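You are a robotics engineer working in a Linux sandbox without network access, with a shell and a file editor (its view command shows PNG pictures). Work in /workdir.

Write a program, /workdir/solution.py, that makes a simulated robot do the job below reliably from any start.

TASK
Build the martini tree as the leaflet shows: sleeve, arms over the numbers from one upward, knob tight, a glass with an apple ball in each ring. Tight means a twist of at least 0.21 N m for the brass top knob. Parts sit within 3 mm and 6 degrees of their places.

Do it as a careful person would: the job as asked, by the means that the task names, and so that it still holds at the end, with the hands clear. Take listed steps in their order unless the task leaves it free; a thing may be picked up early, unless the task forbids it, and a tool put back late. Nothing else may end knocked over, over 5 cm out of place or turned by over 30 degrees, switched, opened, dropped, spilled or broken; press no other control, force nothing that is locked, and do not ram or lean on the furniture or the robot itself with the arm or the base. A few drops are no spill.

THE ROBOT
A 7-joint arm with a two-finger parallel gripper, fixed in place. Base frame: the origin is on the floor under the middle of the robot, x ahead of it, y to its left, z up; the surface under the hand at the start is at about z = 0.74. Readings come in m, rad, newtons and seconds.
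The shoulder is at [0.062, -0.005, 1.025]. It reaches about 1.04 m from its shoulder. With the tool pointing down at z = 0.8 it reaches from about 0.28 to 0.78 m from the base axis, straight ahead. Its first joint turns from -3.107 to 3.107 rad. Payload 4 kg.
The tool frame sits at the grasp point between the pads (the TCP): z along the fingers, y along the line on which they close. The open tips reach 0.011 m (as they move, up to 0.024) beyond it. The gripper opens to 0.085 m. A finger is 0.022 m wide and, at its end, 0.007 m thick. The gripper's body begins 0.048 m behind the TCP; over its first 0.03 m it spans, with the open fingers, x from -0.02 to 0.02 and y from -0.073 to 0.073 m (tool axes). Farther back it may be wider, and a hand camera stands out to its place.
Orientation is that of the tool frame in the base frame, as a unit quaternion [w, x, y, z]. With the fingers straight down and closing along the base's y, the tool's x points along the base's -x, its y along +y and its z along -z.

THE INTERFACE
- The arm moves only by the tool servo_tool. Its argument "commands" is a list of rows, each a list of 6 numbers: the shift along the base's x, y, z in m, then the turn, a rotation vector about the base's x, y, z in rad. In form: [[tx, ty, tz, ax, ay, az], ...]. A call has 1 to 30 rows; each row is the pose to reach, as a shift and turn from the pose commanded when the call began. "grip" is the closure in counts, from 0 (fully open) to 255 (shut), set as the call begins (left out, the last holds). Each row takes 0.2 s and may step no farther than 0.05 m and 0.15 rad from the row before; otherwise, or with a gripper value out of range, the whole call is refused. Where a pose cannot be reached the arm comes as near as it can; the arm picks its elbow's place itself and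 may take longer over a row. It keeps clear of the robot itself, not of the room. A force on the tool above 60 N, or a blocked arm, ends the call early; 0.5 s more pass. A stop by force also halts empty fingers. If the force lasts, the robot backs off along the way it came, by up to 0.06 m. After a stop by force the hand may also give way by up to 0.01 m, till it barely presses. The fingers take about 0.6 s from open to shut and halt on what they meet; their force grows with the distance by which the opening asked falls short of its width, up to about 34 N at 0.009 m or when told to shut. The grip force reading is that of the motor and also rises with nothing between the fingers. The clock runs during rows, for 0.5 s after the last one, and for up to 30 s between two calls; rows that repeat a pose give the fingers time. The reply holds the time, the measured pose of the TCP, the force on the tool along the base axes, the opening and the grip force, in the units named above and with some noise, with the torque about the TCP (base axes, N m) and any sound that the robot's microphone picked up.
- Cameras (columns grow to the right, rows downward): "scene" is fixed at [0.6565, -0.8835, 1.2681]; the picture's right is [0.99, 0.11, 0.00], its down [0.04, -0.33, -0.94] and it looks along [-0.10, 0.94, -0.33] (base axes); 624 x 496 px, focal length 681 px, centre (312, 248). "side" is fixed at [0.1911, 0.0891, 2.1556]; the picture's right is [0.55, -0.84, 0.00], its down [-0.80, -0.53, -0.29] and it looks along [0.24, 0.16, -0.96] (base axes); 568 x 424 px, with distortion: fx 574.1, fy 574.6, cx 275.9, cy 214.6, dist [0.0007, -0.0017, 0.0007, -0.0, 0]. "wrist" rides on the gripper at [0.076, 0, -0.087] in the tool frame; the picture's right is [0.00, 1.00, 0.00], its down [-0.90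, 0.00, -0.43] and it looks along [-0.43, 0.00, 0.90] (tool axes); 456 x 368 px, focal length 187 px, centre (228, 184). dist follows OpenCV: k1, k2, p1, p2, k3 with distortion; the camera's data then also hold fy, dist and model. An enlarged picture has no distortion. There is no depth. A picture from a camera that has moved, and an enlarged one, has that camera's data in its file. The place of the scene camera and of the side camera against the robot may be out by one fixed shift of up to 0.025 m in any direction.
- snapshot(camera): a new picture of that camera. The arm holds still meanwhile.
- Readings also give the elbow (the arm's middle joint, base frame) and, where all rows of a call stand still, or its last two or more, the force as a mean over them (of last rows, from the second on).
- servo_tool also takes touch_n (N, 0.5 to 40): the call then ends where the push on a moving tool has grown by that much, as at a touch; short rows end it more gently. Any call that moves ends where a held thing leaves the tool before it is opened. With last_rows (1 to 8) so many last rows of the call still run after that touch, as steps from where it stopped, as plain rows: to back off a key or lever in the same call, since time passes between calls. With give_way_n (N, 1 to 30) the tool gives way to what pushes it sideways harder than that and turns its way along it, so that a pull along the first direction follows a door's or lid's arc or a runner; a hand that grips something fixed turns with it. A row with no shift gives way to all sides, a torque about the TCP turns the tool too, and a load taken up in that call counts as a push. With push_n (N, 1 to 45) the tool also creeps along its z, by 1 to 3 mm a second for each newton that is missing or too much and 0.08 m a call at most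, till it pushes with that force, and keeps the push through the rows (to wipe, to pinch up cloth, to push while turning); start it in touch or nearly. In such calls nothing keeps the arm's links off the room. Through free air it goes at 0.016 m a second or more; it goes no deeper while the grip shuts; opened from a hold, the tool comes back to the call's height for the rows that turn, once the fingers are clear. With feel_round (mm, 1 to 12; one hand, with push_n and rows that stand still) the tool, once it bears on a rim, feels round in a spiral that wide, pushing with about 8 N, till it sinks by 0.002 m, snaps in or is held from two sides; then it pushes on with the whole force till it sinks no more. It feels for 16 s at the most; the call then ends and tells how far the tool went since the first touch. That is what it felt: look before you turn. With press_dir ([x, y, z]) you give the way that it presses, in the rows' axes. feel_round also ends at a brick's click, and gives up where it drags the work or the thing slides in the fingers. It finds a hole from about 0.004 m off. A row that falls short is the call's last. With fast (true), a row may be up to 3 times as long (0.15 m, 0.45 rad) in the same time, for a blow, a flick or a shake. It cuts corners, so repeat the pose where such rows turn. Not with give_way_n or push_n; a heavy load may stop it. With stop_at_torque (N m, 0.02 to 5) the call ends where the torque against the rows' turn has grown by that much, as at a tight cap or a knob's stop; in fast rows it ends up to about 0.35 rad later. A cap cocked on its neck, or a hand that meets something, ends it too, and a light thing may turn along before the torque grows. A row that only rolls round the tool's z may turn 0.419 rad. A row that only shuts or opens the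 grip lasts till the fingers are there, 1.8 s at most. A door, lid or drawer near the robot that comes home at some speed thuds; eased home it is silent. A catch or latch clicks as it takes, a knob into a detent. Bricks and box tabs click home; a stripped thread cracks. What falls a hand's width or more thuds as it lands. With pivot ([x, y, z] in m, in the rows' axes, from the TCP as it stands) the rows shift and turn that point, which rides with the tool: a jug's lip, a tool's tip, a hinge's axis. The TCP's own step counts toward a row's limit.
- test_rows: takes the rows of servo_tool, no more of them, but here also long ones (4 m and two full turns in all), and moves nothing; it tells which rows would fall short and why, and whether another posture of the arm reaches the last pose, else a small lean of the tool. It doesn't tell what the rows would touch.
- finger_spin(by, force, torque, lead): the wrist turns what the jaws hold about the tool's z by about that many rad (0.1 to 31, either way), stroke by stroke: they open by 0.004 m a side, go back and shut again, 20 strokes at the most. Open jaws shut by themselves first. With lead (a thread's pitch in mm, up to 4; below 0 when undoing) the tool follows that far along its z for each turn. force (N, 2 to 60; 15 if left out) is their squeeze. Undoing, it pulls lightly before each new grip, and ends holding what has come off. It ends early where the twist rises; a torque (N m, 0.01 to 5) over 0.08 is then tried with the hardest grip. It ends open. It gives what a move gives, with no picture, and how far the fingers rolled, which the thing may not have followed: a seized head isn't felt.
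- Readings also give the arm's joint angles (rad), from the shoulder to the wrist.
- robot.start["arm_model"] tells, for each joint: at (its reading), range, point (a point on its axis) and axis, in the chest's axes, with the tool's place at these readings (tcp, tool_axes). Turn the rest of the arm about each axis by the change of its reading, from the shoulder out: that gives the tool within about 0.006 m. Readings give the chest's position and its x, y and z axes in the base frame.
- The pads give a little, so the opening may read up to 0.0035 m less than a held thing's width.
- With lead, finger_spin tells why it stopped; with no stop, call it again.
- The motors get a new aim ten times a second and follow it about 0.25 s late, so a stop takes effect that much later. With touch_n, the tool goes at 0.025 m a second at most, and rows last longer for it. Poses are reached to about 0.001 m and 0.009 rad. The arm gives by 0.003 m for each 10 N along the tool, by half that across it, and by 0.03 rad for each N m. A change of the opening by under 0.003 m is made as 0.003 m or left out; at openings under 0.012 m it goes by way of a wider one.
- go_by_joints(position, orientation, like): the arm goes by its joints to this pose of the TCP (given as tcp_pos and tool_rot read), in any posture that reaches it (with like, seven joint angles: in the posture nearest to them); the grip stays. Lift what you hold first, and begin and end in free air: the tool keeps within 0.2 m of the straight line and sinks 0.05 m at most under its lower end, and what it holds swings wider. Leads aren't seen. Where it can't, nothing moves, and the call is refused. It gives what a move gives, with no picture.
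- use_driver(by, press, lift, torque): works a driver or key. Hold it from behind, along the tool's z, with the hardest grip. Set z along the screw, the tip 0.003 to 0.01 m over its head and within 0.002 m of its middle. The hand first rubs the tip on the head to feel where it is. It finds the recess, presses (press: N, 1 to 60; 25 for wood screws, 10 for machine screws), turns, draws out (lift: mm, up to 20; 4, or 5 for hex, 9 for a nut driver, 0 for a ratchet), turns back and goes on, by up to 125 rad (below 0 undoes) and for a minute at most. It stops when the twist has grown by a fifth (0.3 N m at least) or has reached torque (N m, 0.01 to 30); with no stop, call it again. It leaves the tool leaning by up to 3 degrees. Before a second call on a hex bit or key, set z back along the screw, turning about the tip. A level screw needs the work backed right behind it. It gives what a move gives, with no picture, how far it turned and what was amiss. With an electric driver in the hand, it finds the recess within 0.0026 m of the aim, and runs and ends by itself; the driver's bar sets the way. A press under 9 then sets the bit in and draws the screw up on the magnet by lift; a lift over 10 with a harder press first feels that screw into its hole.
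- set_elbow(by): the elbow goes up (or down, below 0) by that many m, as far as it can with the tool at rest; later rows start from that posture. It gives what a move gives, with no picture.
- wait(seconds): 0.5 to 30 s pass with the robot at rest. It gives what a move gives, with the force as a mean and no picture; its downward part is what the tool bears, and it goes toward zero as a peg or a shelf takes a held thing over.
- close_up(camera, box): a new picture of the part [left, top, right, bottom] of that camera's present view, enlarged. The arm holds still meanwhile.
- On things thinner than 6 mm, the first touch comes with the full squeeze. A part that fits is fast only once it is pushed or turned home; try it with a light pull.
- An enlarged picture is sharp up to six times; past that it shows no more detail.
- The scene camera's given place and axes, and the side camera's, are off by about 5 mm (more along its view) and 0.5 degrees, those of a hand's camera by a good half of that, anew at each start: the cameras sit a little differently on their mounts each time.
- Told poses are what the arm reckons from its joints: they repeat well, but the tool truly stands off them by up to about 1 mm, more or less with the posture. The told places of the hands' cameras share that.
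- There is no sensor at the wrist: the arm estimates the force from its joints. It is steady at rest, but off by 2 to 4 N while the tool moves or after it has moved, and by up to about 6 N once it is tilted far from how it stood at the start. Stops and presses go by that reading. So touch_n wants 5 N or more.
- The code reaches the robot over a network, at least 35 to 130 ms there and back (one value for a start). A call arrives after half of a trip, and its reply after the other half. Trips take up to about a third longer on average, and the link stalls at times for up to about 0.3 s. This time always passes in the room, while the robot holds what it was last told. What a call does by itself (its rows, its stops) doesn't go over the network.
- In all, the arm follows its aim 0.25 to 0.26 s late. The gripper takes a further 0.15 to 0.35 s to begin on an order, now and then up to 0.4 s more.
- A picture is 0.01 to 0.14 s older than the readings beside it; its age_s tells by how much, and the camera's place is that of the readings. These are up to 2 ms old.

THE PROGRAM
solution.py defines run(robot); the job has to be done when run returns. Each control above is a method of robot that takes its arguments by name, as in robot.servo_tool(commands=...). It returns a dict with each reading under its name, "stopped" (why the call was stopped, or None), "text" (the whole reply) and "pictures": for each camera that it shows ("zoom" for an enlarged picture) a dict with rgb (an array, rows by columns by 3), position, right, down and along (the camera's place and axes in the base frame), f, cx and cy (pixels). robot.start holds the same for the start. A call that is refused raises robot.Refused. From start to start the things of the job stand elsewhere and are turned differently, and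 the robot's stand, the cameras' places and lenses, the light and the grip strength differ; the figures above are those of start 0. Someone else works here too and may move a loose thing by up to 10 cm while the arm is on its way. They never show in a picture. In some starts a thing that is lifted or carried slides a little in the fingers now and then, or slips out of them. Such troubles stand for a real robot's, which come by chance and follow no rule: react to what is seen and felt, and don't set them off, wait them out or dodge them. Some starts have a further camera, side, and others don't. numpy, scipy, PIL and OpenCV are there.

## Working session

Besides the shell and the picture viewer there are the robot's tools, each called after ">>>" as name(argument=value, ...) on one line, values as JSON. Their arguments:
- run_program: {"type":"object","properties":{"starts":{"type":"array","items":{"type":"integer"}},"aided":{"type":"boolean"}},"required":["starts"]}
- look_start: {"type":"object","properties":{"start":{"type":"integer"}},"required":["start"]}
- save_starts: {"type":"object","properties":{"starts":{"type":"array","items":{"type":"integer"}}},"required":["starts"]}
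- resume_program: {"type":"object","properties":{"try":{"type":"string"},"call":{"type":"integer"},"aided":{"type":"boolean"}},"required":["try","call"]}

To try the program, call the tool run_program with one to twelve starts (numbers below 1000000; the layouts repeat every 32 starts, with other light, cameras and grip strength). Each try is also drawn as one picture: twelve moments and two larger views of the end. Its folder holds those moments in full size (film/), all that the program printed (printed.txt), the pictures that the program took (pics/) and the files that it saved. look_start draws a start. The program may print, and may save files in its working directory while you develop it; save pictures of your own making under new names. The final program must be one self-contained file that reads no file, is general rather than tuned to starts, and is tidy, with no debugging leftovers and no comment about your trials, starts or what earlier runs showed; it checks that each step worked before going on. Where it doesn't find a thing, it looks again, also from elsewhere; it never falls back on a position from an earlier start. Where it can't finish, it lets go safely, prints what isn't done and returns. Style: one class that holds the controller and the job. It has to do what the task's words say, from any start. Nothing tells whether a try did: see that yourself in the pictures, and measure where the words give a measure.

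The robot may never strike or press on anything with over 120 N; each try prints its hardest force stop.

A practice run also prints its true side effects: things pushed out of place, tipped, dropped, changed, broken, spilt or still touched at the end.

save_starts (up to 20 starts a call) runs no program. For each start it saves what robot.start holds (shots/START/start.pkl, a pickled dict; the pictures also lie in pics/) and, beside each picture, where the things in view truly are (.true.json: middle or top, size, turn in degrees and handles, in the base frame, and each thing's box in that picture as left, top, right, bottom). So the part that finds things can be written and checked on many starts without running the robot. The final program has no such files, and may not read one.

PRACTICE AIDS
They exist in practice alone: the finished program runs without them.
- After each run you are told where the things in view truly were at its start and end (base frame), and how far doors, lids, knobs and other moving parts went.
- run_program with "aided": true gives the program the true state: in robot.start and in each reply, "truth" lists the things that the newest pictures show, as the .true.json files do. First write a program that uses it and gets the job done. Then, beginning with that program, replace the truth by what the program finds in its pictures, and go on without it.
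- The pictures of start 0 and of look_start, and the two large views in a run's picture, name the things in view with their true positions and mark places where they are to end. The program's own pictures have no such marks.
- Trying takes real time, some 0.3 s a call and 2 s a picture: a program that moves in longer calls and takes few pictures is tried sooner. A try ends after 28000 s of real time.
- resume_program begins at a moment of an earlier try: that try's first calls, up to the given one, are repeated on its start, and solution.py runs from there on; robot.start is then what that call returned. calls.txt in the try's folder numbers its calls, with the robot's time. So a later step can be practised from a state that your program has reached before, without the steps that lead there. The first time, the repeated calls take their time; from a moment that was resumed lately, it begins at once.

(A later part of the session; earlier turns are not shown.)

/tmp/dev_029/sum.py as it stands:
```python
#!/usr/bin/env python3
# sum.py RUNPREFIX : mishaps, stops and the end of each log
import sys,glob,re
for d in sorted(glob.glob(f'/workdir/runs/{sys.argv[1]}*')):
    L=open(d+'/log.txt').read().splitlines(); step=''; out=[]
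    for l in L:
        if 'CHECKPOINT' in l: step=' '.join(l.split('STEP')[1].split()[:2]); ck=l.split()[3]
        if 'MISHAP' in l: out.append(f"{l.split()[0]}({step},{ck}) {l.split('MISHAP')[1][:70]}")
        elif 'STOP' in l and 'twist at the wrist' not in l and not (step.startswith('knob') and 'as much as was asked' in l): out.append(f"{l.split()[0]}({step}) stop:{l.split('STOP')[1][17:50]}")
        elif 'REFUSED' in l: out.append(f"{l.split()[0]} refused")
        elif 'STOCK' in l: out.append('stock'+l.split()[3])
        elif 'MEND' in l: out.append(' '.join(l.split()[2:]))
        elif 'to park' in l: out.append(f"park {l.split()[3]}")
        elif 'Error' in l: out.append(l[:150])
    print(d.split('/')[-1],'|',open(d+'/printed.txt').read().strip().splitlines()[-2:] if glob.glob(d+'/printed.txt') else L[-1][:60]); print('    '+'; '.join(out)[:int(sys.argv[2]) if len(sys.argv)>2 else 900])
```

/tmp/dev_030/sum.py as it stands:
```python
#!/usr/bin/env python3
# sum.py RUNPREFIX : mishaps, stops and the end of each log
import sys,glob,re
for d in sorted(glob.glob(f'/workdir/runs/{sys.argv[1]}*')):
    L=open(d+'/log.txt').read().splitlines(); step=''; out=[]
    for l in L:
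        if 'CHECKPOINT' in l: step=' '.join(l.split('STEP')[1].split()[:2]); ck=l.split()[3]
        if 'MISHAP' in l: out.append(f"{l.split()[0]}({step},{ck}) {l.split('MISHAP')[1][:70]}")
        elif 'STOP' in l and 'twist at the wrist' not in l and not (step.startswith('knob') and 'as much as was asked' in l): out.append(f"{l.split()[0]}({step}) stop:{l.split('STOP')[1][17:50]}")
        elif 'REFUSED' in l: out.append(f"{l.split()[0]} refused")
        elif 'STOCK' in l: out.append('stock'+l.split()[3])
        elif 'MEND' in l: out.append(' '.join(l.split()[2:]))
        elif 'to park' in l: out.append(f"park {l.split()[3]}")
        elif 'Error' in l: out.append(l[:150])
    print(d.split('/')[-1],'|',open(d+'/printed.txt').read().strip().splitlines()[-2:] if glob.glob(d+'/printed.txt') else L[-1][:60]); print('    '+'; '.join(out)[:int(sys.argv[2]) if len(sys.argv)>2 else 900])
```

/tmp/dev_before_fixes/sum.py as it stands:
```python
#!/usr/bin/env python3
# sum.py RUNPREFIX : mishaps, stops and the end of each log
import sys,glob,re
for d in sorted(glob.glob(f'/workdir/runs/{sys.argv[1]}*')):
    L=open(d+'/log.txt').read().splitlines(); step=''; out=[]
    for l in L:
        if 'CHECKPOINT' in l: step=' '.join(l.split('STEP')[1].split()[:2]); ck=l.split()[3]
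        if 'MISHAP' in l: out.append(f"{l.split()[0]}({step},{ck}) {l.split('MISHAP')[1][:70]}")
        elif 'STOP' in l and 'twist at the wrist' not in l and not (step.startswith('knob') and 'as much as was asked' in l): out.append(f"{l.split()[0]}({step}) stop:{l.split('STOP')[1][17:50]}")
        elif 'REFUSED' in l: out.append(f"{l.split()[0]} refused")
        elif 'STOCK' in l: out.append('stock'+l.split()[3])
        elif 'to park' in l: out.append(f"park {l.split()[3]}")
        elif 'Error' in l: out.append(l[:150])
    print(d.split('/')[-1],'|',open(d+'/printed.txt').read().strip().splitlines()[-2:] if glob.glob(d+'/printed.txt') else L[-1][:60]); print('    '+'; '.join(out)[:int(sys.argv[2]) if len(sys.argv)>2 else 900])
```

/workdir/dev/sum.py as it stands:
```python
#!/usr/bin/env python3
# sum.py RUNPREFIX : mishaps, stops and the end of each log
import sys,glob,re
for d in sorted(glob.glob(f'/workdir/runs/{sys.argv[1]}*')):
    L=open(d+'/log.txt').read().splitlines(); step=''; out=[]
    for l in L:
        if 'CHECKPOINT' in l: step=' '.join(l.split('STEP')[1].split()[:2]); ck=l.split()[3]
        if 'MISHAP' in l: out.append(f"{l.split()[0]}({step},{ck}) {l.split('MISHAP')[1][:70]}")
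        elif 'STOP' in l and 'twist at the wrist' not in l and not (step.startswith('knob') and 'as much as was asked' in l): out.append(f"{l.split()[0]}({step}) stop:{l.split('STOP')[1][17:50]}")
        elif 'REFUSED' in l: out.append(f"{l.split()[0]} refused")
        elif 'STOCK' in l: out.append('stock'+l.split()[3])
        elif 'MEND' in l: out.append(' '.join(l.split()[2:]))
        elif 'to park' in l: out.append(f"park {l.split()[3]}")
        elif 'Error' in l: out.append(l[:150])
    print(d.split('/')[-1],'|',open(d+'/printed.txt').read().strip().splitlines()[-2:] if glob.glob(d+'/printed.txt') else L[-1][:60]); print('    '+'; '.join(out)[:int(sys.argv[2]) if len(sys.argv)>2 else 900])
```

>>> run_program(starts=[11,13,15,18,19,22,16,7,4], aided=true)

```text
start 11: the program ran to its end; ended at 1436 s after 886 calls; force stops 0; side effects: none; picture: runs/030_start11/film.png
truly, at the start (base frame, m): martini tree base middle [0.57, 0.343, 0.858], turned -11.0 degrees; long brass sleeve middle [0.447, 0.496, 0.783], turned -45.0 degrees; brass tree arm middle [0.244, 0.439, 0.762], turned 135.0 degrees; tasting glass middle [0.763, 0.238, 0.79], turned 150.0 degrees; apple ball middle [0.64, 0.051, 0.759], turned -131.0 degrees; brass tree arm middle [0.288, 0.483, 0.762], turned 135.0 degrees; tasting glass middle [0.654, 0.197, 0.79], turned -46.0 degrees; apple ball middle [0.604, 0.072, 0.759], turned 19.0 degrees; brass tree arm middle [0.332, 0.527, 0.762], turned 135.0 degrees; tasting glass middle [0.593, 0.137, 0.79], turned -46.0 degrees; apple ball middle [0.598, 0.038, 0.759], turned 38.0 degrees; brass tree arm middle [0.376, 0.57, 0.762], turned 135.0 degrees; tasting glass middle [0.839, 0.141, 0.782], turned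 -18.0 degrees; apple ball middle [0.704, 0.021, 0.751], turned -43.0 degrees; brass tree arm middle [0.446, 0.682, 0.759], turned 66.0 degrees; tasting glass middle [0.717, 0.132, 0.79], turned -46.0 degrees
truly, at the end (base frame, m): martini tree base middle [0.57, 0.343, 0.858], turned -11.0 degrees; long brass sleeve middle [0.57, 0.343, 0.789], turned -173.0 degrees; brass tree arm middle [0.561, 0.297, 0.838], turned -102.0 degrees; tasting glass middle [0.633, 0.401, 0.856], turned 147.0 degrees; apple ball middle [0.633, 0.401, 0.879], turned -115.0 degrees; brass tree arm middle [0.605, 0.375, 0.894], turned 42.0 degrees; tasting glass middle [0.553, 0.26, 0.8], turned -87.0 degrees; apple ball middle [0.486, 0.334, 0.936], turned 54.0 degrees; brass tree arm middle [0.611, 0.32, 0.866], turned -30.0 degrees; tasting glass middle [0.535, 0.421, 0.884], turned 10.0 degrees; apple ball middle [0.535, 0.421, 0.907], turned 65.0 degrees; brass tree arm middle [0.55, 0.387, 0.922], turned 115.0 degrees; tasting glass middle [0.486, 0.333, 0.913], turned -30.0 degrees; apple ball middle [0.644, 0.302, 0.852], turned -26.0 degrees; brass tree arm middle [0.523, 0.338, 0.95], turned -174.0 degrees; tasting glass middle [0.644, 0.302, 0.829], turned -4.0 degrees
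Trying again: the knob has slid in the fingers.
Trying again: the knob is not where it was let go.
Trying again: cannot make out the glass in the hand.
Trying again: cannot make out the glass in the hand.
Trying again: cannot make out the glass in the hand.
Trying again: the glass is not where it was let go.
The martini tree is built.
real 1576 cpu 221 calls 885

start 13: the program ran to its end; ended at 1579 s after 1008 calls; force stops 0; side effects: none; picture: runs/030_start13/film.png
truly, at the start (base frame, m): martini tree base middle [0.362, 0.417, 0.858], turned 53.0 degrees; long brass sleeve middle [0.233, 0.531, 0.783], turned 1.0 degrees; brass tree arm middle [0.06, 0.414, 0.76], turned -65.0 degrees; tasting glass middle [0.682, 0.315, 0.782], turned 68.0 degrees; apple ball middle [0.483, 0.022, 0.759], turned -106.0 degrees; brass tree arm middle [0.099, 0.525, 0.762], turned 138.0 degrees; tasting glass middle [0.526, 0.226, 0.79], turned -45.0 degrees; apple ball middle [0.476, 0.089, 0.759], turned 94.0 degrees; brass tree arm middle [0.141, 0.571, 0.762], turned 138.0 degrees; tasting glass middle [0.466, 0.165, 0.79], turned -45.0 degrees; apple ball middle [0.49, 0.071, 0.759], turned 150.0 degrees; brass tree arm middle [0.182, 0.617, 0.762], turned 138.0 degrees; tasting glass middle [0.78, 0.273, 0.782], turned -58.0 degrees; apple ball middle [0.524, 0.054, 0.759], turned 137.0 degrees; brass tree arm middle [0.22, 0.763, 0.754], turned 134.0 degrees; tasting glass middle [0.59, 0.162, 0.79], turned -45.0 degrees
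truly, at the end (base frame, m): martini tree base middle [0.362, 0.417, 0.858], turned 53.0 degrees; long brass sleeve middle [0.362, 0.418, 0.789], turned -108.0 degrees; brass tree arm middle [0.347, 0.373, 0.95], turned -109.0 degrees; tasting glass middle [0.334, 0.337, 0.913], turned -176.0 degrees; apple ball middle [0.337, 0.498, 0.879], turned -55.0 degrees; brass tree arm middle [0.348, 0.463, 0.894], turned 107.0 degrees; tasting glass middle [0.337, 0.498, 0.856], turned 2.0 degrees; apple ball middle [0.277, 0.419, 0.908], turned 152.0 degrees; brass tree arm middle [0.314, 0.418, 0.922], turned 179.0 degrees; tasting glass middle [0.431, 0.466, 0.828], turned -10.0 degrees; apple ball middle [0.335, 0.337, 0.936], turned -147.0 degrees; brass tree arm middle [0.4, 0.389, 0.838], turned -37.0 degrees; tasting glass middle [0.277, 0.419, 0.885], turned 54.0 degrees; apple ball middle [0.431, 0.467, 0.851], turned 170.0 degrees; brass tree arm middle [0.401, 0.445, 0.866], turned 35.0 degrees; tasting glass middle [0.43, 0.366, 0.8], turned -52.0 degrees
Trying again: the sleeve sticks on the rod.
Trying again: the robot refused a route.
Trying again: the robot refused a route.
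Trying again: the robot refused a route.
Trying again: the robot refused a route.
Trying again: the robot refused a route.
Trying again: the robot refused a route.
Trying again: the robot refused a route.
Trying again: the robot refused a route.
Trying again: the robot refused a route.
Trying again: the robot refused a route.
Trying again: the robot refused a route.
Trying again: the robot refused a route.
Trying again: the robot refused a route.
Trying again: the robot refused a route.
Trying again: the robot refused a route.
Trying again: the robot refused a route.
Trying again: the robot refused a route.
Trying again: the robot refused a route.
Trying again: the robot refused a route.
Trying again: the robot refused a route.
Trying again: the sleeve is not where it was.
Trying again: the sleeve sticks on the rod.
Trying again: the arm has slid in the fingers.
Trying again: stopped in row 5: the held thing left the tool.
The martini tree is built.
real 1700 cpu 252 calls 926

start 15: the program ran to its end; ended at 1461 s after 869 calls; force stops 0; side effects: none; picture: runs/030_start15/film.png
truly, at the start (base frame, m): martini tree base middle [0.391, 0.468, 0.858], turned -126.0 degrees; long brass sleeve middle [0.251, 0.592, 0.783], turned 173.0 degrees; brass tree arm middle [0.056, 0.505, 0.762], turned 167.0 degrees; tasting glass middle [0.565, 0.39, 0.79], turned -40.0 degrees; apple ball middle [0.4, 0.211, 0.759], turned -40.0 degrees; brass tree arm middle [0.092, 0.605, 0.762], turned 135.0 degrees; tasting glass middle [0.51, 0.325, 0.79], turned -40.0 degrees; apple ball middle [0.459, 0.154, 0.759], turned 60.0 degrees; brass tree arm middle [0.136, 0.649, 0.762], turned 135.0 degrees; tasting glass middle [0.455, 0.26, 0.79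], turned -40.0 degrees; apple ball middle [0.551, 0.116, 0.751], turned 69.0 degrees; brass tree arm middle [0.18, 0.693, 0.762], turned 135.0 degrees; tasting glass middle [0.724, 0.351, 0.782], turned 172.0 degrees; apple ball middle [0.496, 0.205, 0.762], turned -164.0 degrees; brass tree arm middle [0.312, 0.783, 0.754], turned 35.0 degrees; tasting glass middle [0.578, 0.267, 0.79], turned -40.0 degrees
truly, at the end (base frame, m): martini tree base middle [0.382, 0.534, 0.858], turned -125.0 degrees; long brass sleeve middle [0.381, 0.534, 0.789], turned -71.0 degrees; brass tree arm middle [0.429, 0.535, 0.922], turned 1.0 degrees; tasting glass middle [0.41, 0.454, 0.856], turned -26.0 degrees; apple ball middle [0.314, 0.483, 0.852], turned -1.0 degrees; brass tree arm middle [0.395, 0.579, 0.95], turned 73.0 degrees; tasting glass middle [0.467, 0.536, 0.885], turned -86.0 degrees; apple ball middle [0.407, 0.615, 0.935], turned 118.0 degrees; brass tree arm middle [0.343, 0.561, 0.838], turned 145.0 degrees; tasting glass middle [0.314, 0.483, 0.829], turned 8.0 degrees; apple ball middle [0.467, 0.536, 0.908], turned 116.0 degrees; brass tree arm middle [0.344, 0.506, 0.866], turned -143.0 degrees; tasting glass middle [0.408, 0.614, 0.912], turned -152.0 degrees; apple ball middle [0.41, 0.454, 0.879], turned -129.0 degrees; brass tree arm middle [0.397, 0.489, 0.894], turned -71.0 degrees; tasting glass middle [0.311, 0.583, 0.801], turned 91.0 degrees
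Trying again: the base has been moved.
Trying again: stopped in row 5: the held thing left the tool.
Trying again: the knob has slid in the fingers.
Trying again: the knob is not where it was let go.
The martini tree is built.
real 1561 cpu 222 calls 867

start 18: the program ran to its end; ended at 1698 s after 985 calls; force stops 0; side effects: none; picture: runs/030_start18/film.png
truly, at the start (base frame, m): martini tree base middle [0.453, 0.334, 0.858], turned 66.0 degrees; long brass sleeve middle [0.433, 0.556, 0.754], turned -86.0 degrees; brass tree arm middle [0.113, 0.427, 0.762], turned 134.0 degrees; tasting glass middle [0.669, 0.238, 0.79], turned -49.0 degrees; apple ball middle [0.524, 0.008, 0.759], turned 120.0 degrees; brass tree arm middle [0.158, 0.469, 0.762], turned 134.0 degrees; tasting glass middle [0.605, 0.183, 0.79], turned -49.0 degrees; apple ball middle [0.552, 0.045, 0.759], turned 159.0 degrees; brass tree arm middle [0.203, 0.512, 0.762], turned 134.0 degrees; tasting glass middle [0.541, 0.127, 0.79], turned -49.0 degrees; apple ball middle [0.601, -0.048, 0.751], turned -136.0 degrees; brass tree arm middle [0.248, 0.555, 0.762], turned 134.0 degrees; tasting glass middle [0.819, 0.113, 0.763], turned -144.0 degrees; apple ball middle [0.609, 0.096, 0.759], turned 111.0 degrees; brass tree arm middle [0.333, 0.639, 0.76], turned -152.0 degrees; tasting glass middle [0.664, 0.115, 0.79], turned -49.0 degrees
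truly, at the end (base frame, m): martini tree base middle [0.476, 0.321, 0.858], turned 66.0 degrees; long brass sleeve middle [0.476, 0.321, 0.789], turned 48.0 degrees; brass tree arm middle [0.452, 0.362, 0.894], turned 120.0 degrees; tasting glass middle [0.553, 0.285, 0.8], turned 80.0 degrees; apple ball middle [0.433, 0.396, 0.879], turned -146.0 degrees; brass tree arm middle [0.471, 0.274, 0.95], turned -96.0 degrees; tasting glass middle [0.392, 0.305, 0.884], turned -4.0 degrees; apple ball middle [0.392, 0.304, 0.907], turned -162.0 degrees; brass tree arm middle [0.429, 0.312, 0.922], turned -168.0 degrees; tasting glass middle [0.433, 0.396, 0.856], turned -15.0 degrees; apple ball middle [0.467, 0.237, 0.935], turned -100.0 degrees; brass tree arm middle [0.507, 0.356, 0.866], turned 48.0 degrees; tasting glass middle [0.467, 0.237, 0.912], turned 159.0 degrees; apple ball middle [0.533, 0.384, 0.851], turned 145.0 degrees; brass tree arm middle [0.519, 0.301, 0.838], turned -25.0 degrees; tasting glass middle [0.533, 0.384, 0.828], turned -27.0 degrees
Trying again: the knob does not run down the stud.
Trying again: the glass is not where it was.
Trying again: the glass does not sink into the ring.
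Trying again: the glass has slid in the fingers.
Trying again: the ring is not where it was.
Trying again: found no free route.
The martini tree is built.
real 1878 cpu 236 calls 983

start 19: the program ran to its end; ended at 1153 s after 703 calls; force stops 0; side effects: none; picture: runs/030_start19/film.png
truly, at the start (base frame, m): martini tree base middle [0.466, 0.419, 0.858], turned -137.0 degrees; long brass sleeve middle [0.316, 0.543, 0.783], turned 53.0 degrees; brass tree arm middle [0.128, 0.568, 0.762], turned 121.0 degrees; tasting glass middle [0.726, 0.33, 0.79], turned -147.0 degrees; apple ball middle [0.599, 0.072, 0.759], turned 42.0 degrees; brass tree arm middle [0.181, 0.601, 0.762], turned 121.0 degrees; tasting glass middle [0.619, 0.279, 0.79], turned -45.0 degrees; apple ball middle [0.621, 0.191, 0.759], turned 154.0 degrees; brass tree arm middle [0.234, 0.633, 0.762], turned 121.0 degrees; tasting glass middle [0.559, 0.219, 0.79], turned -45.0 degrees; apple ball middle [0.663, 0.146, 0.759], turned -88.0 degrees; brass tree arm middle [0.287, 0.665, 0.762], turned 121.0 degrees; tasting glass middle [0.779, 0.181, 0.763], turned -119.0 degrees; apple ball middle [0.57, 0.116, 0.759], turned 39.0 degrees; brass tree arm middle [0.339, 0.698, 0.762], turned 121.0 degrees; tasting glass middle [0.682, 0.216, 0.79], turned -45.0 degrees
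truly, at the end (base frame, m): martini tree base middle [0.466, 0.419, 0.858], turned -137.0 degrees; long brass sleeve middle [0.466, 0.418, 0.789], turned 61.0 degrees; brass tree arm middle [0.489, 0.46, 0.95], turned 61.0 degrees; tasting glass middle [0.549, 0.402, 0.884], turned -146.0 degrees; apple ball middle [0.549, 0.402, 0.907], turned 76.0 degrees; brass tree arm middle [0.472, 0.372, 0.894], turned -83.0 degrees; tasting glass middle [0.408, 0.481, 0.8], turned 58.0 degrees; apple ball middle [0.389, 0.383, 0.852], turned -174.0 degrees; brass tree arm middle [0.434, 0.453, 0.838], turned 133.0 degrees; tasting glass middle [0.389, 0.383, 0.829], turned -5.0 degrees; apple ball middle [0.408, 0.481, 0.823], turned -54.0 degrees; brass tree arm middle [0.423, 0.398, 0.866], turned -155.0 degrees; tasting glass middle [0.508, 0.495, 0.913], turned 44.0 degrees; apple ball middle [0.476, 0.335, 0.88], turned 63.0 degrees; brass tree arm middle [0.512, 0.41, 0.922], turned -11.0 degrees; tasting glass middle [0.476, 0.335, 0.857], turned -19.0 degrees
Trying again: the arm has slid in the fingers.
The martini tree is built.
real 1295 cpu 171 calls 702

start 22: the program ran to its end; ended at 1375 s after 845 calls; force stops 0; side effects: none; picture: runs/030_start22/film.png
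truly, at the start (base frame, m): martini tree base middle [0.354, 0.446, 0.858], turned 0.0 degrees; long brass sleeve middle [0.296, 0.639, 0.783], turned -115.0 degrees; brass tree arm middle [-0.042, 0.622, 0.762], turned 146.0 degrees; tasting glass middle [0.568, 0.408, 0.79], turned 45.0 degrees; apple ball middle [0.431, 0.141, 0.759], turned 30.0 degrees; brass tree arm middle [0.08, 0.602, 0.762], turned 132.0 degrees; tasting glass middle [0.473, 0.383, 0.763], turned -142.0 degrees; apple ball middle [0.542, 0.2, 0.759], turned -141.0 degrees; brass tree arm middle [0.125, 0.644, 0.762], turned 132.0 degrees; tasting glass middle [0.463, 0.233, 0.79], turned -39.0 degrees; apple ball middle [0.499, 0.14, 0.759], turned 95.0 degrees; brass tree arm middle [0.171, 0.686, 0.762], turned 132.0 degrees; tasting glass middle [0.743, 0.346, 0.782], turned -41.0 degrees; apple ball middle [0.52, 0.102, 0.759], turned -88.0 degrees; brass tree arm middle [0.244, 0.759, 0.762], turned 19.0 degrees; tasting glass middle [0.586, 0.243, 0.79], turned -39.0 degrees
truly, at the end (base frame, m): martini tree base middle [0.354, 0.446, 0.858], turned 0.0 degrees; long brass sleeve middle [0.353, 0.446, 0.789], turned 54.0 degrees; brass tree arm middle [0.354, 0.398, 0.838], turned -90.0 degrees; tasting glass middle [0.403, 0.515, 0.856], turned 99.0 degrees; apple ball middle [0.403, 0.515, 0.879], turned 79.0 degrees; brass tree arm middle [0.309, 0.431, 0.95], turned -162.0 degrees; tasting glass middle [0.273, 0.419, 0.913], turned -79.0 degrees; apple ball middle [0.434, 0.42, 0.852], turned -102.0 degrees; brass tree arm middle [0.381, 0.484, 0.894], turned 54.0 degrees; tasting glass middle [0.434, 0.42, 0.829], turned -23.0 degrees; apple ball middle [0.273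, 0.419, 0.936], turned 149.0 degrees; brass tree arm middle [0.399, 0.432, 0.866], turned -18.0 degrees; tasting glass middle [0.304, 0.515, 0.885], turned -58.0 degrees; apple ball middle [0.354, 0.361, 0.824], turned -50.0 degrees; brass tree arm middle [0.326, 0.484, 0.922], turned 126.0 degrees; tasting glass middle [0.354, 0.361, 0.801], turned -99.0 degrees
Trying again: stopped in row 8: the held thing left the tool.
Trying again: found no ball that can be gripped.
The martini tree is built.
real 1538 cpu 221 calls 843

start 16: the program ran to its end; ended at 1421 s after 768 calls; force stops 0; side effects: none; picture: runs/030_start16/film.png
truly, at the start (base frame, m): martini tree base middle [0.488, -0.044, 0.858], turned -132.0 degrees; long brass sleeve middle [0.592, 0.097, 0.783], turned 149.0 degrees; brass tree arm middle [0.305, 0.156, 0.762], turned 90.0 degrees; tasting glass middle [0.577, -0.336, 0.79], turned -7.0 degrees; apple ball middle [0.308, -0.249, 0.751], turned 64.0 degrees; brass tree arm middle [0.393, 0.213, 0.762], turned 90.0 degrees; tasting glass middle [0.499, -0.29, 0.79], turned -91.0 degrees; apple ball middle [0.395, -0.419, 0.759], turned 148.0 degrees; brass tree arm middle [0.455, 0.213, 0.762], turned 90.0 degrees; tasting glass middle [0.414, -0.288, 0.79], turned -91.0 degrees; apple ball middle [0.429, -0.345, 0.759], turned 136.0 degrees; brass tree arm middle [0.517, 0.213, 0.762], turned 90.0 degrees; tasting glass middle [0.679, -0.419, 0.782], turned -157.0 degrees; apple ball middle [0.3, -0.409, 0.751], turned -14.0 degrees; brass tree arm middle [0.649, 0.226, 0.759], turned 1.0 degrees; tasting glass middle [0.497, -0.38, 0.79], turned -91.0 degrees
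truly, at the end (base frame, m): martini tree base middle [0.394, -0.053, 0.858], turned -132.0 degrees; long brass sleeve middle [0.395, -0.053, 0.789], turned 138.0 degrees; brass tree arm middle [0.404, -0.099, 0.894], turned -78.0 degrees; tasting glass middle [0.429, 0.024, 0.913], turned 31.0 degrees; apple ball middle [0.429, 0.024, 0.936], turned 108.0 degrees; brass tree arm middle [0.413, -0.01, 0.95], turned 66.0 degrees; tasting glass middle [0.412, -0.136, 0.857], turned -75.0 degrees; apple ball middle [0.321, -0.095, 0.852], turned -161.0 degrees; brass tree arm middle [0.442, -0.058, 0.922], turned -6.0 degrees; tasting glass middle [0.321, -0.095, 0.829], turned 2.0 degrees; apple ball middle [0.331, 0.003, 0.824], turned -16.0 degrees; brass tree arm middle [0.354, -0.077, 0.866], turned -150.0 degrees; tasting glass middle [0.48, -0.062, 0.885], turned -61.0 degrees; apple ball middle [0.48, -0.062, 0.908], turned 45.0 degrees; brass tree arm middle [0.359, -0.022, 0.838], turned 138.0 degrees; tasting glass middle [0.331, 0.003, 0.801], turned 169.0 degrees
Trying again: the base has been moved.
Trying again: stopped in row 6: the held thing left the tool.
The martini tree is built.
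real 1589 cpu 248 calls 765

start 7: the program ran to its end; ended at 1269 s after 763 calls; force stops 0; side effects: none; picture: runs/030_start7/film.png
truly, at the start (base frame, m): martini tree base middle [0.481, 0.255, 0.858], turned -147.0 degrees; long brass sleeve middle [0.268, 0.26, 0.783], turned -122.0 degrees; brass tree arm middle [0.192, 0.344, 0.762], turned 137.0 degrees; tasting glass middle [0.702, 0.169, 0.79], turned -46.0 degrees; apple ball middle [0.525, 0.033, 0.759], turned -22.0 degrees; brass tree arm middle [0.235, 0.389, 0.762], turned 137.0 degrees; tasting glass middle [0.641, 0.109, 0.79], turned -46.0 degrees; apple ball middle [0.571, -0.062, 0.759], turned -172.0 degrees; brass tree arm middle [0.277, 0.434, 0.762], turned 137.0 degrees; tasting glass middle [0.58, 0.05, 0.79], turned -46.0 degrees; apple ball middle [0.499, -0.001, 0.759], turned -69.0 degrees; brass tree arm middle [0.32, 0.479, 0.762], turned 137.0 degrees; tasting glass middle [0.877, 0.137, 0.782], turned 15.0 degrees; apple ball middle [0.53, -0.031, 0.759], turned -67.0 degrees; brass tree arm middle [0.387, 0.561, 0.762], turned -4.0 degrees; tasting glass middle [0.77, -0.031, 0.763], turned 39.0 degrees
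truly, at the end (base frame, m): martini tree base middle [0.481, 0.255, 0.858], turned -147.0 degrees; long brass sleeve middle [0.481, 0.255, 0.789], turned -165.0 degrees; brass tree arm middle [0.51, 0.292, 0.95], turned 51.0 degrees; tasting glass middle [0.476, 0.17, 0.857], turned -60.0 degrees; apple ball middle [0.399, 0.233, 0.852], turned 11.0 degrees; brass tree arm middle [0.525, 0.238, 0.922], turned -21.0 degrees; tasting glass middle [0.399, 0.233, 0.829], turned 45.0 degrees; apple ball middle [0.56, 0.225, 0.908], turned -137.0 degrees; brass tree arm middle [0.455, 0.295, 0.838], turned 123.0 degrees; tasting glass middle [0.435, 0.326, 0.801], turned 93.0 degrees; apple ball middle [0.534, 0.321, 0.936], turned -44.0 degrees; brass tree arm middle [0.478, 0.208, 0.894], turned -93.0 degrees; tasting glass middle [0.56, 0.225, 0.885], turned 61.0 degrees; apple ball middle [0.476, 0.17, 0.88], turned -38.0 degrees; brass tree arm middle [0.435, 0.243, 0.866], turned -165.0 degrees; tasting glass middle [0.534, 0.321, 0.913], turned -41.0 degrees
The martini tree is built.
real 1381 cpu 166 calls 761

start 4: the program ran to its end; ended at 1730 s after 946 calls; force stops 0; side effects: none; picture: runs/030_start4/film.png
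truly, at the start (base frame, m): martini tree base middle [0.495, -0.014, 0.858], turned 132.0 degrees; long brass sleeve middle [0.443, 0.156, 0.783], turned 135.0 degrees; brass tree arm middle [0.297, 0.23, 0.762], turned -119.0 degrees; tasting glass middle [0.668, -0.334, 0.782], turned -169.0 degrees; apple ball middle [0.323, -0.169, 0.751], turned -21.0 degrees; brass tree arm middle [0.393, 0.263, 0.762], turned 90.0 degrees; tasting glass middle [0.502, -0.158, 0.763], turned 177.0 degrees; apple ball middle [0.328, -0.366, 0.759], turned -149.0 degrees; brass tree arm middle [0.455, 0.263, 0.762], turned 90.0 degrees; tasting glass middle [0.4, -0.24, 0.79], turned -90.0 degrees; apple ball middle [0.273, -0.302, 0.751], turned -82.0 degrees; brass tree arm middle [0.517, 0.263, 0.762], turned 90.0 degrees; tasting glass middle [0.57, -0.33, 0.79], turned -90.0 degrees; apple ball middle [0.377, -0.305, 0.759], turned -90.0 degrees; brass tree arm middle [0.629, 0.284, 0.76], turned 123.0 degrees; tasting glass middle [0.485, -0.33, 0.79], turned -90.0 degrees
truly, at the end (base frame, m): martini tree base middle [0.495, -0.014, 0.858], turned 132.0 degrees; long brass sleeve middle [0.495, -0.015, 0.789], turned 113.0 degrees; brass tree arm middle [0.448, -0.019, 0.894], turned -174.0 degrees; tasting glass middle [0.568, -0.057, 0.913], turned -129.0 degrees; apple ball middle [0.477, -0.097, 0.908], turned -6.0 degrees; brass tree arm middle [0.536, -0.038, 0.95], turned -30.0 degrees; tasting glass middle [0.477, -0.097, 0.885], turned -173.0 degrees; apple ball middle [0.411, -0.023, 0.879], turned -13.0 degrees; brass tree arm middle [0.485, -0.061, 0.922], turned -103.0 degrees; tasting glass middle [0.411, -0.023, 0.856], turned -40.0 degrees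; apple ball middle [0.568, -0.057, 0.936], turned -27.0 degrees; brass tree arm middle [0.53, 0.017, 0.838], turned 41.0 degrees; tasting glass middle [0.459, 0.063, 0.829], turned -28.0 degrees; apple ball middle [0.558, 0.042, 0.824], turned -32.0 degrees; brass tree arm middle [0.476, 0.029, 0.866], turned 114.0 degrees; tasting glass middle [0.559, 0.042, 0.801], turned -18.0 degrees
Trying again: found no free route.
Trying again: found no free route.
Trying again: found no free route.
Trying again: the knob does not run down the stud.
The martini tree is built.
real 1950 cpu 349 calls 944
```

```bash
cd /workdir; cp -r dev /tmp/dev_030; python dev/sum.py 030 1100
```

```text
030_start11 | ['The martini tree is built.', 'real 1576 cpu 221 calls 885']
    stock17; 318(knob 0,ck305)  the knob has slid in the fingers; 329(knob 0,ck320)  the knob is not where it was let go; stock11; 497(glass 1,ck482)  cannot make out the glass in the hand; 505(glass 1,ck499)  cannot make out the glass in the hand; 511(glass 1,ck507)  cannot make out the glass in the hand; 524(glass 1,ck513)  the glass is not where it was let go; stock9; 717(glass 4) stop:: the force on the tool changed b; 720(glass 4) stop:: the force on the tool changed b; 723(glass 4) stop:: the force on the tool changed b
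030_start13 | ['The martini tree is built.', 'real 1700 cpu 252 calls 926']
    stock17; 117(sleeve 0) stop:: the force on the tool changed b; 120(sleeve 0) stop:: the force on the tool changed b; 123(sleeve 0) stop:: the force on the tool changed b; 127(sleeve 0) stop:8: the force on the tool changed ; 128(sleeve 0) stop:: the force on the tool changed b; 128(sleeve 0,ck104)  the sleeve sticks on the rod; 139 refused; 139 refused; 139 refused; 139 refused; 139(sleeve 0,ck139)  the robot refused a route; 140 refused; 140 refused; 140 refused; 140 refused; 140(sleeve 0,ck140)  the robot refused a route; 141 refused; 141 refused; 141 refused; 141 refused; 141(sleeve 0,ck141)  the robot refused a route; 142 refused; 142 refused; 142 refused; 142 refused; 142(sleeve 0,ck142)  the robot refused a route; 143 refused; 143 refused; 143 refused; 143 refused; 143(sleeve 0,ck143)  the robot refused a route; 144 refused; 144 refused; 144 refused; 144 refused; 144(sleeve 0,ck144)  the robot refused a route; 145 refused; 145 refused; 145 refused; 145 refused; 145(sleeve 0,ck145)  the robot refused a route; 146 refused; 146 refused; 146 refused; 146 refused; 146(sleeve 0,ck146
030_start15 | ['The martini tree is built.', 'real 1561 cpu 222 calls 867']
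    stock17; 91(sleeve 0,ck88)  the base has been moved; 125(sleeve 0) stop:: the held thing left the tool; t; 125(sleeve 0,ck111)  stopped in row 5: the held thing left the tool; the commanded pose is; stock17; 222 refused; 424(knob 0,ck418)  the knob has slid in the fingers; 436(knob 0,ck426)  the knob is not where it was let go; stock11; 619(glass 1) stop:: the force on the tool changed b
030_start16 | ['The martini tree is built.', 'real 1589 cpu 248 calls 765']
    stock17; 86(sleeve 0,ck84)  the base has been moved; 191(arm 1) stop:: the held thing left the tool; t; 191(arm 1,ck176)  stopped in row 6: the held thing left the tool; the commanded pose is; stock15; 330(arm 2) stop:: the force on the tool changed b; 331(arm 2) stop:: the force on the tool changed b; 462 refused; 462 refused; 511(glass 1) stop:: the force on the tool changed b; 567(glass 3) stop:: the force on the tool changed b; 570(glass 3) stop:: the force on the tool changed b
030_start18 | ['The martini tree is built.', 'real 1878 cpu 236 calls 983']
    stock17; 117(sleeve 0) stop:: the force on the tool changed b; 120(sleeve 0) stop:: the force on the tool changed b; 146 refused; 326(knob 0,ck313)  the knob does not run down the stud; stock10; MEND knob 0 tilt 0.2; 561(glass 3) stop:: the force on the tool changed b; park glass; 574(glass 4,ck564)  the glass is not where it was; stock6; MEND glass 0 tilt 3.8; 668(glass 4) stop:: the force on the tool changed b; 668(glass 4,ck652)  the glass does not sink into the ring; 674(glass 0,ck670)  the glass has slid in the fingers; 681(glass 0,ck676)  the ring is not where it was; 684(glass 0) stop:: the force on the tool changed b; park glass; 795(glass 4,ck795)  found no free route
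030_start19 | ['The martini tree is built.', 'real 1295 cpu 171 calls 702']
    stock17; 183(arm 1,ck172)  the arm has slid in the fingers; 191(arm 1) stop:: the force on the tool changed b; 250(arm 2) stop:: the force on the tool changed b; 283(arm 3) stop:: the force on the tool changed b; park glass
030_start22 | ['The martini tree is built.', 'real 1538 cpu 221 calls 843']
    stock17; 107(sleeve 0) stop:: the held thing left the tool; t; 107(sleeve 0,ck91)  stopped in row 8: the held thing left the tool; the commanded pose is; stock17; park glass; 262 refused; 698(ball 3,ck698)  found no ball that can be gripped; stock2
030_start4 | ['The martini tree is built.', 'real 1950 cpu 349 calls 944']
    stock17; park glass; park knob; 279 refused; park knob; park knob; 356(knob 0,ck356)  found no free route; park knob; 357(knob 0,ck357)  found no free route; park knob; 358(knob 0,ck358)  found no free route; park knob; 412(knob 0,ck397)  the knob does not run down the stud; stock9; stock10; MEND knob 0 tilt 0.1; 609(glass 0) stop:: the force on the tool changed b; MEND glass 1 tilt 3.6; MEND glass 1 tilt 3.5
030_start7 | ['The martini tree is built.', 'real 1381 cpu 166 calls 761']
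    stock16; stock17; 235 refused; park glass; MEND glass 4 tilt 5.0
```

```bash
cd /workdir; awk '$1>=91 && $1<=140' runs/030_start13/log.txt | grep -v WATCH | cut -c1-230
```

```text
  92  141.9   go_by_joints [0.85, 0.95, -0.0, 1.19, -0.76, 1.45, 2.25] off 0.06 -> p[243.  527.3 890.1] F[ 0.7 -0.7 -2.1] T[-10.  29.   4.] w85.3/0
  94  144.6   servo_tool [0. 0. 0. 0. 0. 0.] {'grip': 138} -> p[242.8 527.6 890.9] F[-0.2 -1.1 -2.3] T[-3. 24. -3.] w39.5/0
  95  146.2 SEE 1 arm 0.83  d[-0.1  0.4 -0. ] r[ 0. -0. -0.] at[174.8 539.7 747.3] tilt 0.2
  97  146.2 SEE 2 sleeve 0.92  d[-0.1  0.4  0.4] r[-0.1  0.2  0.1] at[232.2 531.2 747.9] tilt 0.1
  98  146.2   servo_tool [ -0.5   0.6 -54.5  -0.6   7.    2. ] {'touch_n': 8} -> p[241.6 527.6 836. ] F[-0.7 -0.5 -2.9] T[-2. 12. -2.] w39.5/0
 100  150.2 SEE 3 sleeve 0.89  d[-0.2 -0.1  0.2] r[0. 0. 0.] at[232.  531.1 748.1] tilt 0.1
 101  150.2   servo_tool [  0.    0.1 -24.7   0.6  -0.4   0.4] {'touch_n': 8} -> p[241.8 528.3 811.6] F[-0.1 -0.6 -2.6] T[-16.  29.  13.] w39.5/0
 102  152.6   servo_tool [0. 0. 0. 0. 0. 0.] {'grip': 255} -> p[241.7 528.5 811.8] F[-0.6 -0.5 -1.5] T[-15.  22.   3.] w27.6/44
 103  153.8   servo_tool [-0.3  0.  80.  -0.3  1.3 -0.9] {} -> p[241.5 528.  892.6] F[ 0.7 -0.8 -2.3] T[-11.  19. -18.] w27.6/44
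 104  156.1 SEE 4 sleeve(held) 0.87  d[ 0.3  0.6 -0.2] r[-0.2  0.2 -0.2] at[232.2 531.  828.7] tilt 0.4
 104  156.1 CHECKPOINT ck104 STEP sleeve 0 held sleeve real 252 cpu 45
 105  156.1   go_by_joints [0.85, 0.82, -0.0, 1.05, -0.75, 1.65, 2.06] off 0.06 -> p[ 241.6  526.8 1012.1] F[ 1.  -0.8 -3.6] T[ -8.  32. -21.] w27.6/44
 106  158.3   go_by_joints [0.31, 0.47, -0.0, 1.14, -0.81, 1.76, 1.81] off 0.03 -> p[ 411.4  341.8 1179.3] F[-0.8 -1.2 -5.7] T[22. 17. -5.] w27.6/44
 108  160.5   go_by_joints [0.31, 0.54, 0.0, 1.43, -0.79, 1.51, 2.06] off 0.01 -> p[ 411.8  342.9 1060.2] F[-2.1 -0.8 -4.4] T[-3.  2. -6.] w27.6/44
 110  163.3 SEE 5 sleeve(held) 0.88  d[ 0.8 -3.3 -0.5] r[1.5 1.1 2.8] at[406.7 349.1 995.9] tilt 1.9
 112  163.3 SEE 6 base 0.79  d[ 0.1 -0.4  0.1] r[-0.1 -0.  -0. ] at[360.9 416.7 739.7] tilt 0.2
 113  163.3   servo_tool [-47.2  69.5   1.1 -31.4 -16.8 -50.7] {} -> p[ 364.1  412.7 1062.2] F[-1.9 -0.6 -5.3] T[ 17.  -3. -19.] w27.6/44
 114  166.3 SEE 7 sleeve(held) 0.91  d[ 0.2  0.4 -0.3] r[ 0.3 -0.2  0. ] at[360.6 417.6 997.3] tilt 0.3
 115  166.3   servo_tool [  0.1  -0.3 -32.4  -5.8   3.4   1.1] {'touch_n': 6} -> p[ 364.2  412.6 1029. ] F[-0.9 -3.4 -4.9] T[39. 12. -6.] w27.6/44
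 116  168.8 SEE 8 sleeve(held) 0.86  d[-0.3  0.5  0.2] r[0.9 0.3 0.2] at[359.8 418.  964.2] tilt 0.7
 117  168.8   servo_tool [  0.3  -0.2 -19.  -15.2  -6.4  -1.7] {'touch_n': 5} -> p[ 363.9  412.9 1020.4] F[-1.5  1.2 -5.4] T[ 29.  13. -11.] w27.6/44 STOP stopped in row 6: the force on the tool changed by as much as was asked; th
 117  168.8      TEXT stopped in row 6: the force on the tool changed by as much as was asked; the commanded pose now lies on the row's line, as far along as the tool got
 118  171.0   servo_tool [  0.7   0.    8.7 -12.8   0.8  -0.2] {'touch_n': 6} -> p[ 365.4  411.8 1029.1] F[-0.1 -2.6 -5.8] T[ 29.  27. -11.] w27.6/44
 119  172.2 SEE 9 sleeve(held) 0.88  d[-0.  -0.4 -0. ] r[-0.6  0.2  0. ] at[361.3 414.9 964.2] tilt 1.4
 120  172.2   servo_tool [ -0.3   0.5 -19.   12.9  -4.8   0. ] {'touch_n': 5} -> p[ 364.9  413.4 1021. ] F[-1.  -0.3 -3.5] T[ 19.   9. -18.] w27.6/44 STOP stopped in row 5: the force on the tool changed by as much as was asked; th
 120  172.2      TEXT stopped in row 5: the force on the tool changed by as much as was asked; the commanded pose now lies on the row's line, as far along as the tool got
 121  174.2   servo_tool [-0.8 -1.9  8.1 10.8 -7.9 -2.7] {'touch_n': 6} -> p[ 364.2  410.3 1029.2] F[ 0.  -0.9 -4.8] T[12. 13. -2.] w27.6/44
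 122  175.4 SEE 10 sleeve(held) 0.91  d[0.2 0.2 0.2] r[ 0.2 -0.3 -0.2] at[360.7 415.1 964.6] tilt 0.3
 123  175.4   servo_tool [ -0.    0.3 -19.2  -4.4   4.2   2.1] {'touch_n': 5} -> p[ 364.   411.8 1021.4] F[-1.1  1.2 -3.8] T[20.  1. -7.] w27.6/44 STOP stopped in row 5: the force on the tool changed by as much as was asked; the c
 123  175.4      TEXT stopped in row 5: the force on the tool changed by as much as was asked; the commanded pose now lies on the row's line, as far along as the tool got
 124  177.4   servo_tool [ 1.8  0.8  7.5 -9.3  3.6  0.1] {'touch_n': 6} -> p[ 365.9  411.4 1028.1] F[ 0.  -1.9 -4.9] T[23. 28. -4.] w27.6/44
 125  178.6 SEE 11 sleeve(held) 0.93  d[ 0.  -0.3 -0.3] r[ 0.3  0.3 -0.2] at[362.4 415.1 963. ] tilt 0.4
 126  178.6   servo_tool [ -0.2   0.9 -18.4  -2.8  -3.4   3.8] {'touch_n': 5} -> p[ 365.2  413.6 1010.2] F[-1.9  1.6 -4.8] T[34. 31. 14.] w27.6/44
 127  181.2   servo_tool [  -1.    -0.5 -192.     0.3   -0.9    1.3] {'touch_n': 10} -> p[364.9 413.2 857. ] F[-2.4  1.3 -3.6] T[20. 11. -9.] w27.6/44 STOP stopped in row 18: the force on the tool changed by as much as was asked; 
 127  181.2      TEXT stopped in row 18: the force on the tool changed by as much as was asked; the commanded pose now lies on the row's line, as far along as the tool got
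 128  188.4   servo_tool [ -0.5  -0.4 -38.7  -4.5  -0.1   4.7] {'touch_n': 20} -> p[364.8 413.1 857. ] F[-2.   0.2 -3.9] T[39. 30.  3.] w27.6/43 STOP stopped in row 2: the force on the tool changed by as much as was asked; the com
 128  188.4      TEXT stopped in row 2: the force on the tool changed by as much as was asked; the commanded pose now lies on the row's line, as far along as the tool got
 128  189.8 MISHAP the sleeve sticks on the rod
 130  191.0   servo_tool [ -0.3  -0.7 204.3  19.1   5.9  -2.3] {'touch_n': 20} -> p[ 364.8  411.  1061.1] F[-1.6 -1.3 -4.2] T[  6.  -2. -21.] w27.6/44
 130  200.0 CHECKPOINT ck130 STEP sleeve 0 held sleeve real 297 cpu 47
 131  200.0   go_by_joints [0.49, 0.42, -0.0, 1.38, -0.8, 1.46, 1.79] off 0.01 -> p[ 365.8  410.2 1121. ] F[-0.8 -1.1 -4.3] T[ 7.  8. -6.] w27.6/44
 133  202.5   go_by_joints [1.38, 0.87, -0.0, 1.44, -0.89, 1.12, 2.18] off 0.07 -> p[-54.  567.1 865. ] F[ 0.1 -1.9 -3.7] T[  0.  35. -15.] w27.6/44
 135  206.8 SEE 12 sleeve(held) 0.92  d[-0.4  0.8  0.6] r[-0.3  0.3 72.1] at[-59.6 567.4 800.5] tilt 0.7
 136  206.8   servo_tool [   -5.3    -6.2   -61.5     8.1    -9.  -1256.3] {'touch_n': 6} -> p[-59.2 561.  805. ] F[-1.6 -2.3 -2.1] T[ 61.   4. -15.] w27.6/44
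 137  211.3   servo_tool [0. 0. 0. 0. 0. 0.] {'grip': 138} -> p[-58.9 561.1 803.8] F[-0.9 -2.  -4.5] T[51.  3.  0.] w39.5/0
 138  212.6   servo_tool [  9.3 -48.5  50.7  -2.2   1.1   2.3] {} -> p[-54.8 541.  824.8] F[-0.7 -0.8 -4.9] T[22. 11.  4.] w39.5/0
 138  212.6      TEXT out of reach, approached as far as the arm can: row 3 (row 3: the arm would meet the robot's body; short by 0.006 m and 0.0 rad)
 139  213.8 SEE 13 sleeve 0.91  d[-0.5 -0.5 -0.9] r[ 0.1 -0.1 -0. ] at[-60.8 566.3 739.7] tilt 0.0
 139  213.8 CHECKPOINT ck139 STEP sleeve 0  real 310 cpu 49
 139  213.8 PICK sleeve at [-60.8 566.4 774.7] cost 0.4 lean 48 
 139  213.8   go_by_joints REFUSED it found no way there; nothing moved from [2.03, 0.7, 0.34, 2.25, -2.85, 0.59, 2.76] like [1.78, 0.19, -0.0, 2.03, -2.95, -0.14, 2.95]
 139  213.8   go_by_joints REFUSED it found no way there; nothing moved from [2.03, 0.7, 0.34, 2.25, -2.85, 0.59, 2.76] like [1.91, 0.45, 0.17, 2.14, -2.9, 0.23, 2.86]
 139  213.8   go_by_joints REFUSED it found no way there; nothing moved from [2.03, 0.7, 0.34, 2.25, -2.85, 0.59, 2.76] like [1.97, 0.58, 0.26, 2.19, -2.88, 0.41, 2.81]
 139  213.8   go_by_joints REFUSED it found no way there; nothing moved from [2.03, 0.7, 0.34, 2.25, -2.85, 0.59, 2.76] like [2.0, 0.64, 0.3, 2.22, -2.86, 0.5, 2.79]
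 139  213.8 MISHAP the robot refused a route
 140  217.2 CHECKPOINT ck140 STEP sleeve 0  real 315 cpu 50
 140  217.2 PICK sleeve at [-60.8 566.4 774.7] cost 1.2 lean 60 
 140  217.2   go_by_joints REFUSED it found no way there; nothing moved from [2.03, 0.7, 0.34, 2.25, -2.85, 0.59, 2.76] like [1.78, 0.09, 0.0, 1.86, -2.95, -0.41, 2.95]
 140  217.2   go_by_joints REFUSED it found no way there; nothing moved from [2.03, 0.7, 0.34, 2.25, -2.85, 0.59, 2.76] like [1.91, 0.4, 0.17, 2.05, -2.9, 0.09, 2.86]
 140  217.2   go_by_joints REFUSED it found no way there; nothing moved from [2.03, 0.7, 0.34, 2.25, -2.85, 0.59, 2.76] like [1.97, 0.55, 0.25, 2.15, -2.88, 0.34, 2.81]
 140  217.2   go_by_joints REFUSED it found no way there; nothing moved from [2.03, 0.7, 0.34, 2.25, -2.85, 0.59, 2.76] like [2.0, 0.63, 0.3, 2.2, -2.86, 0.47, 2.79]
 140  217.2 MISHAP the robot refused a route
```

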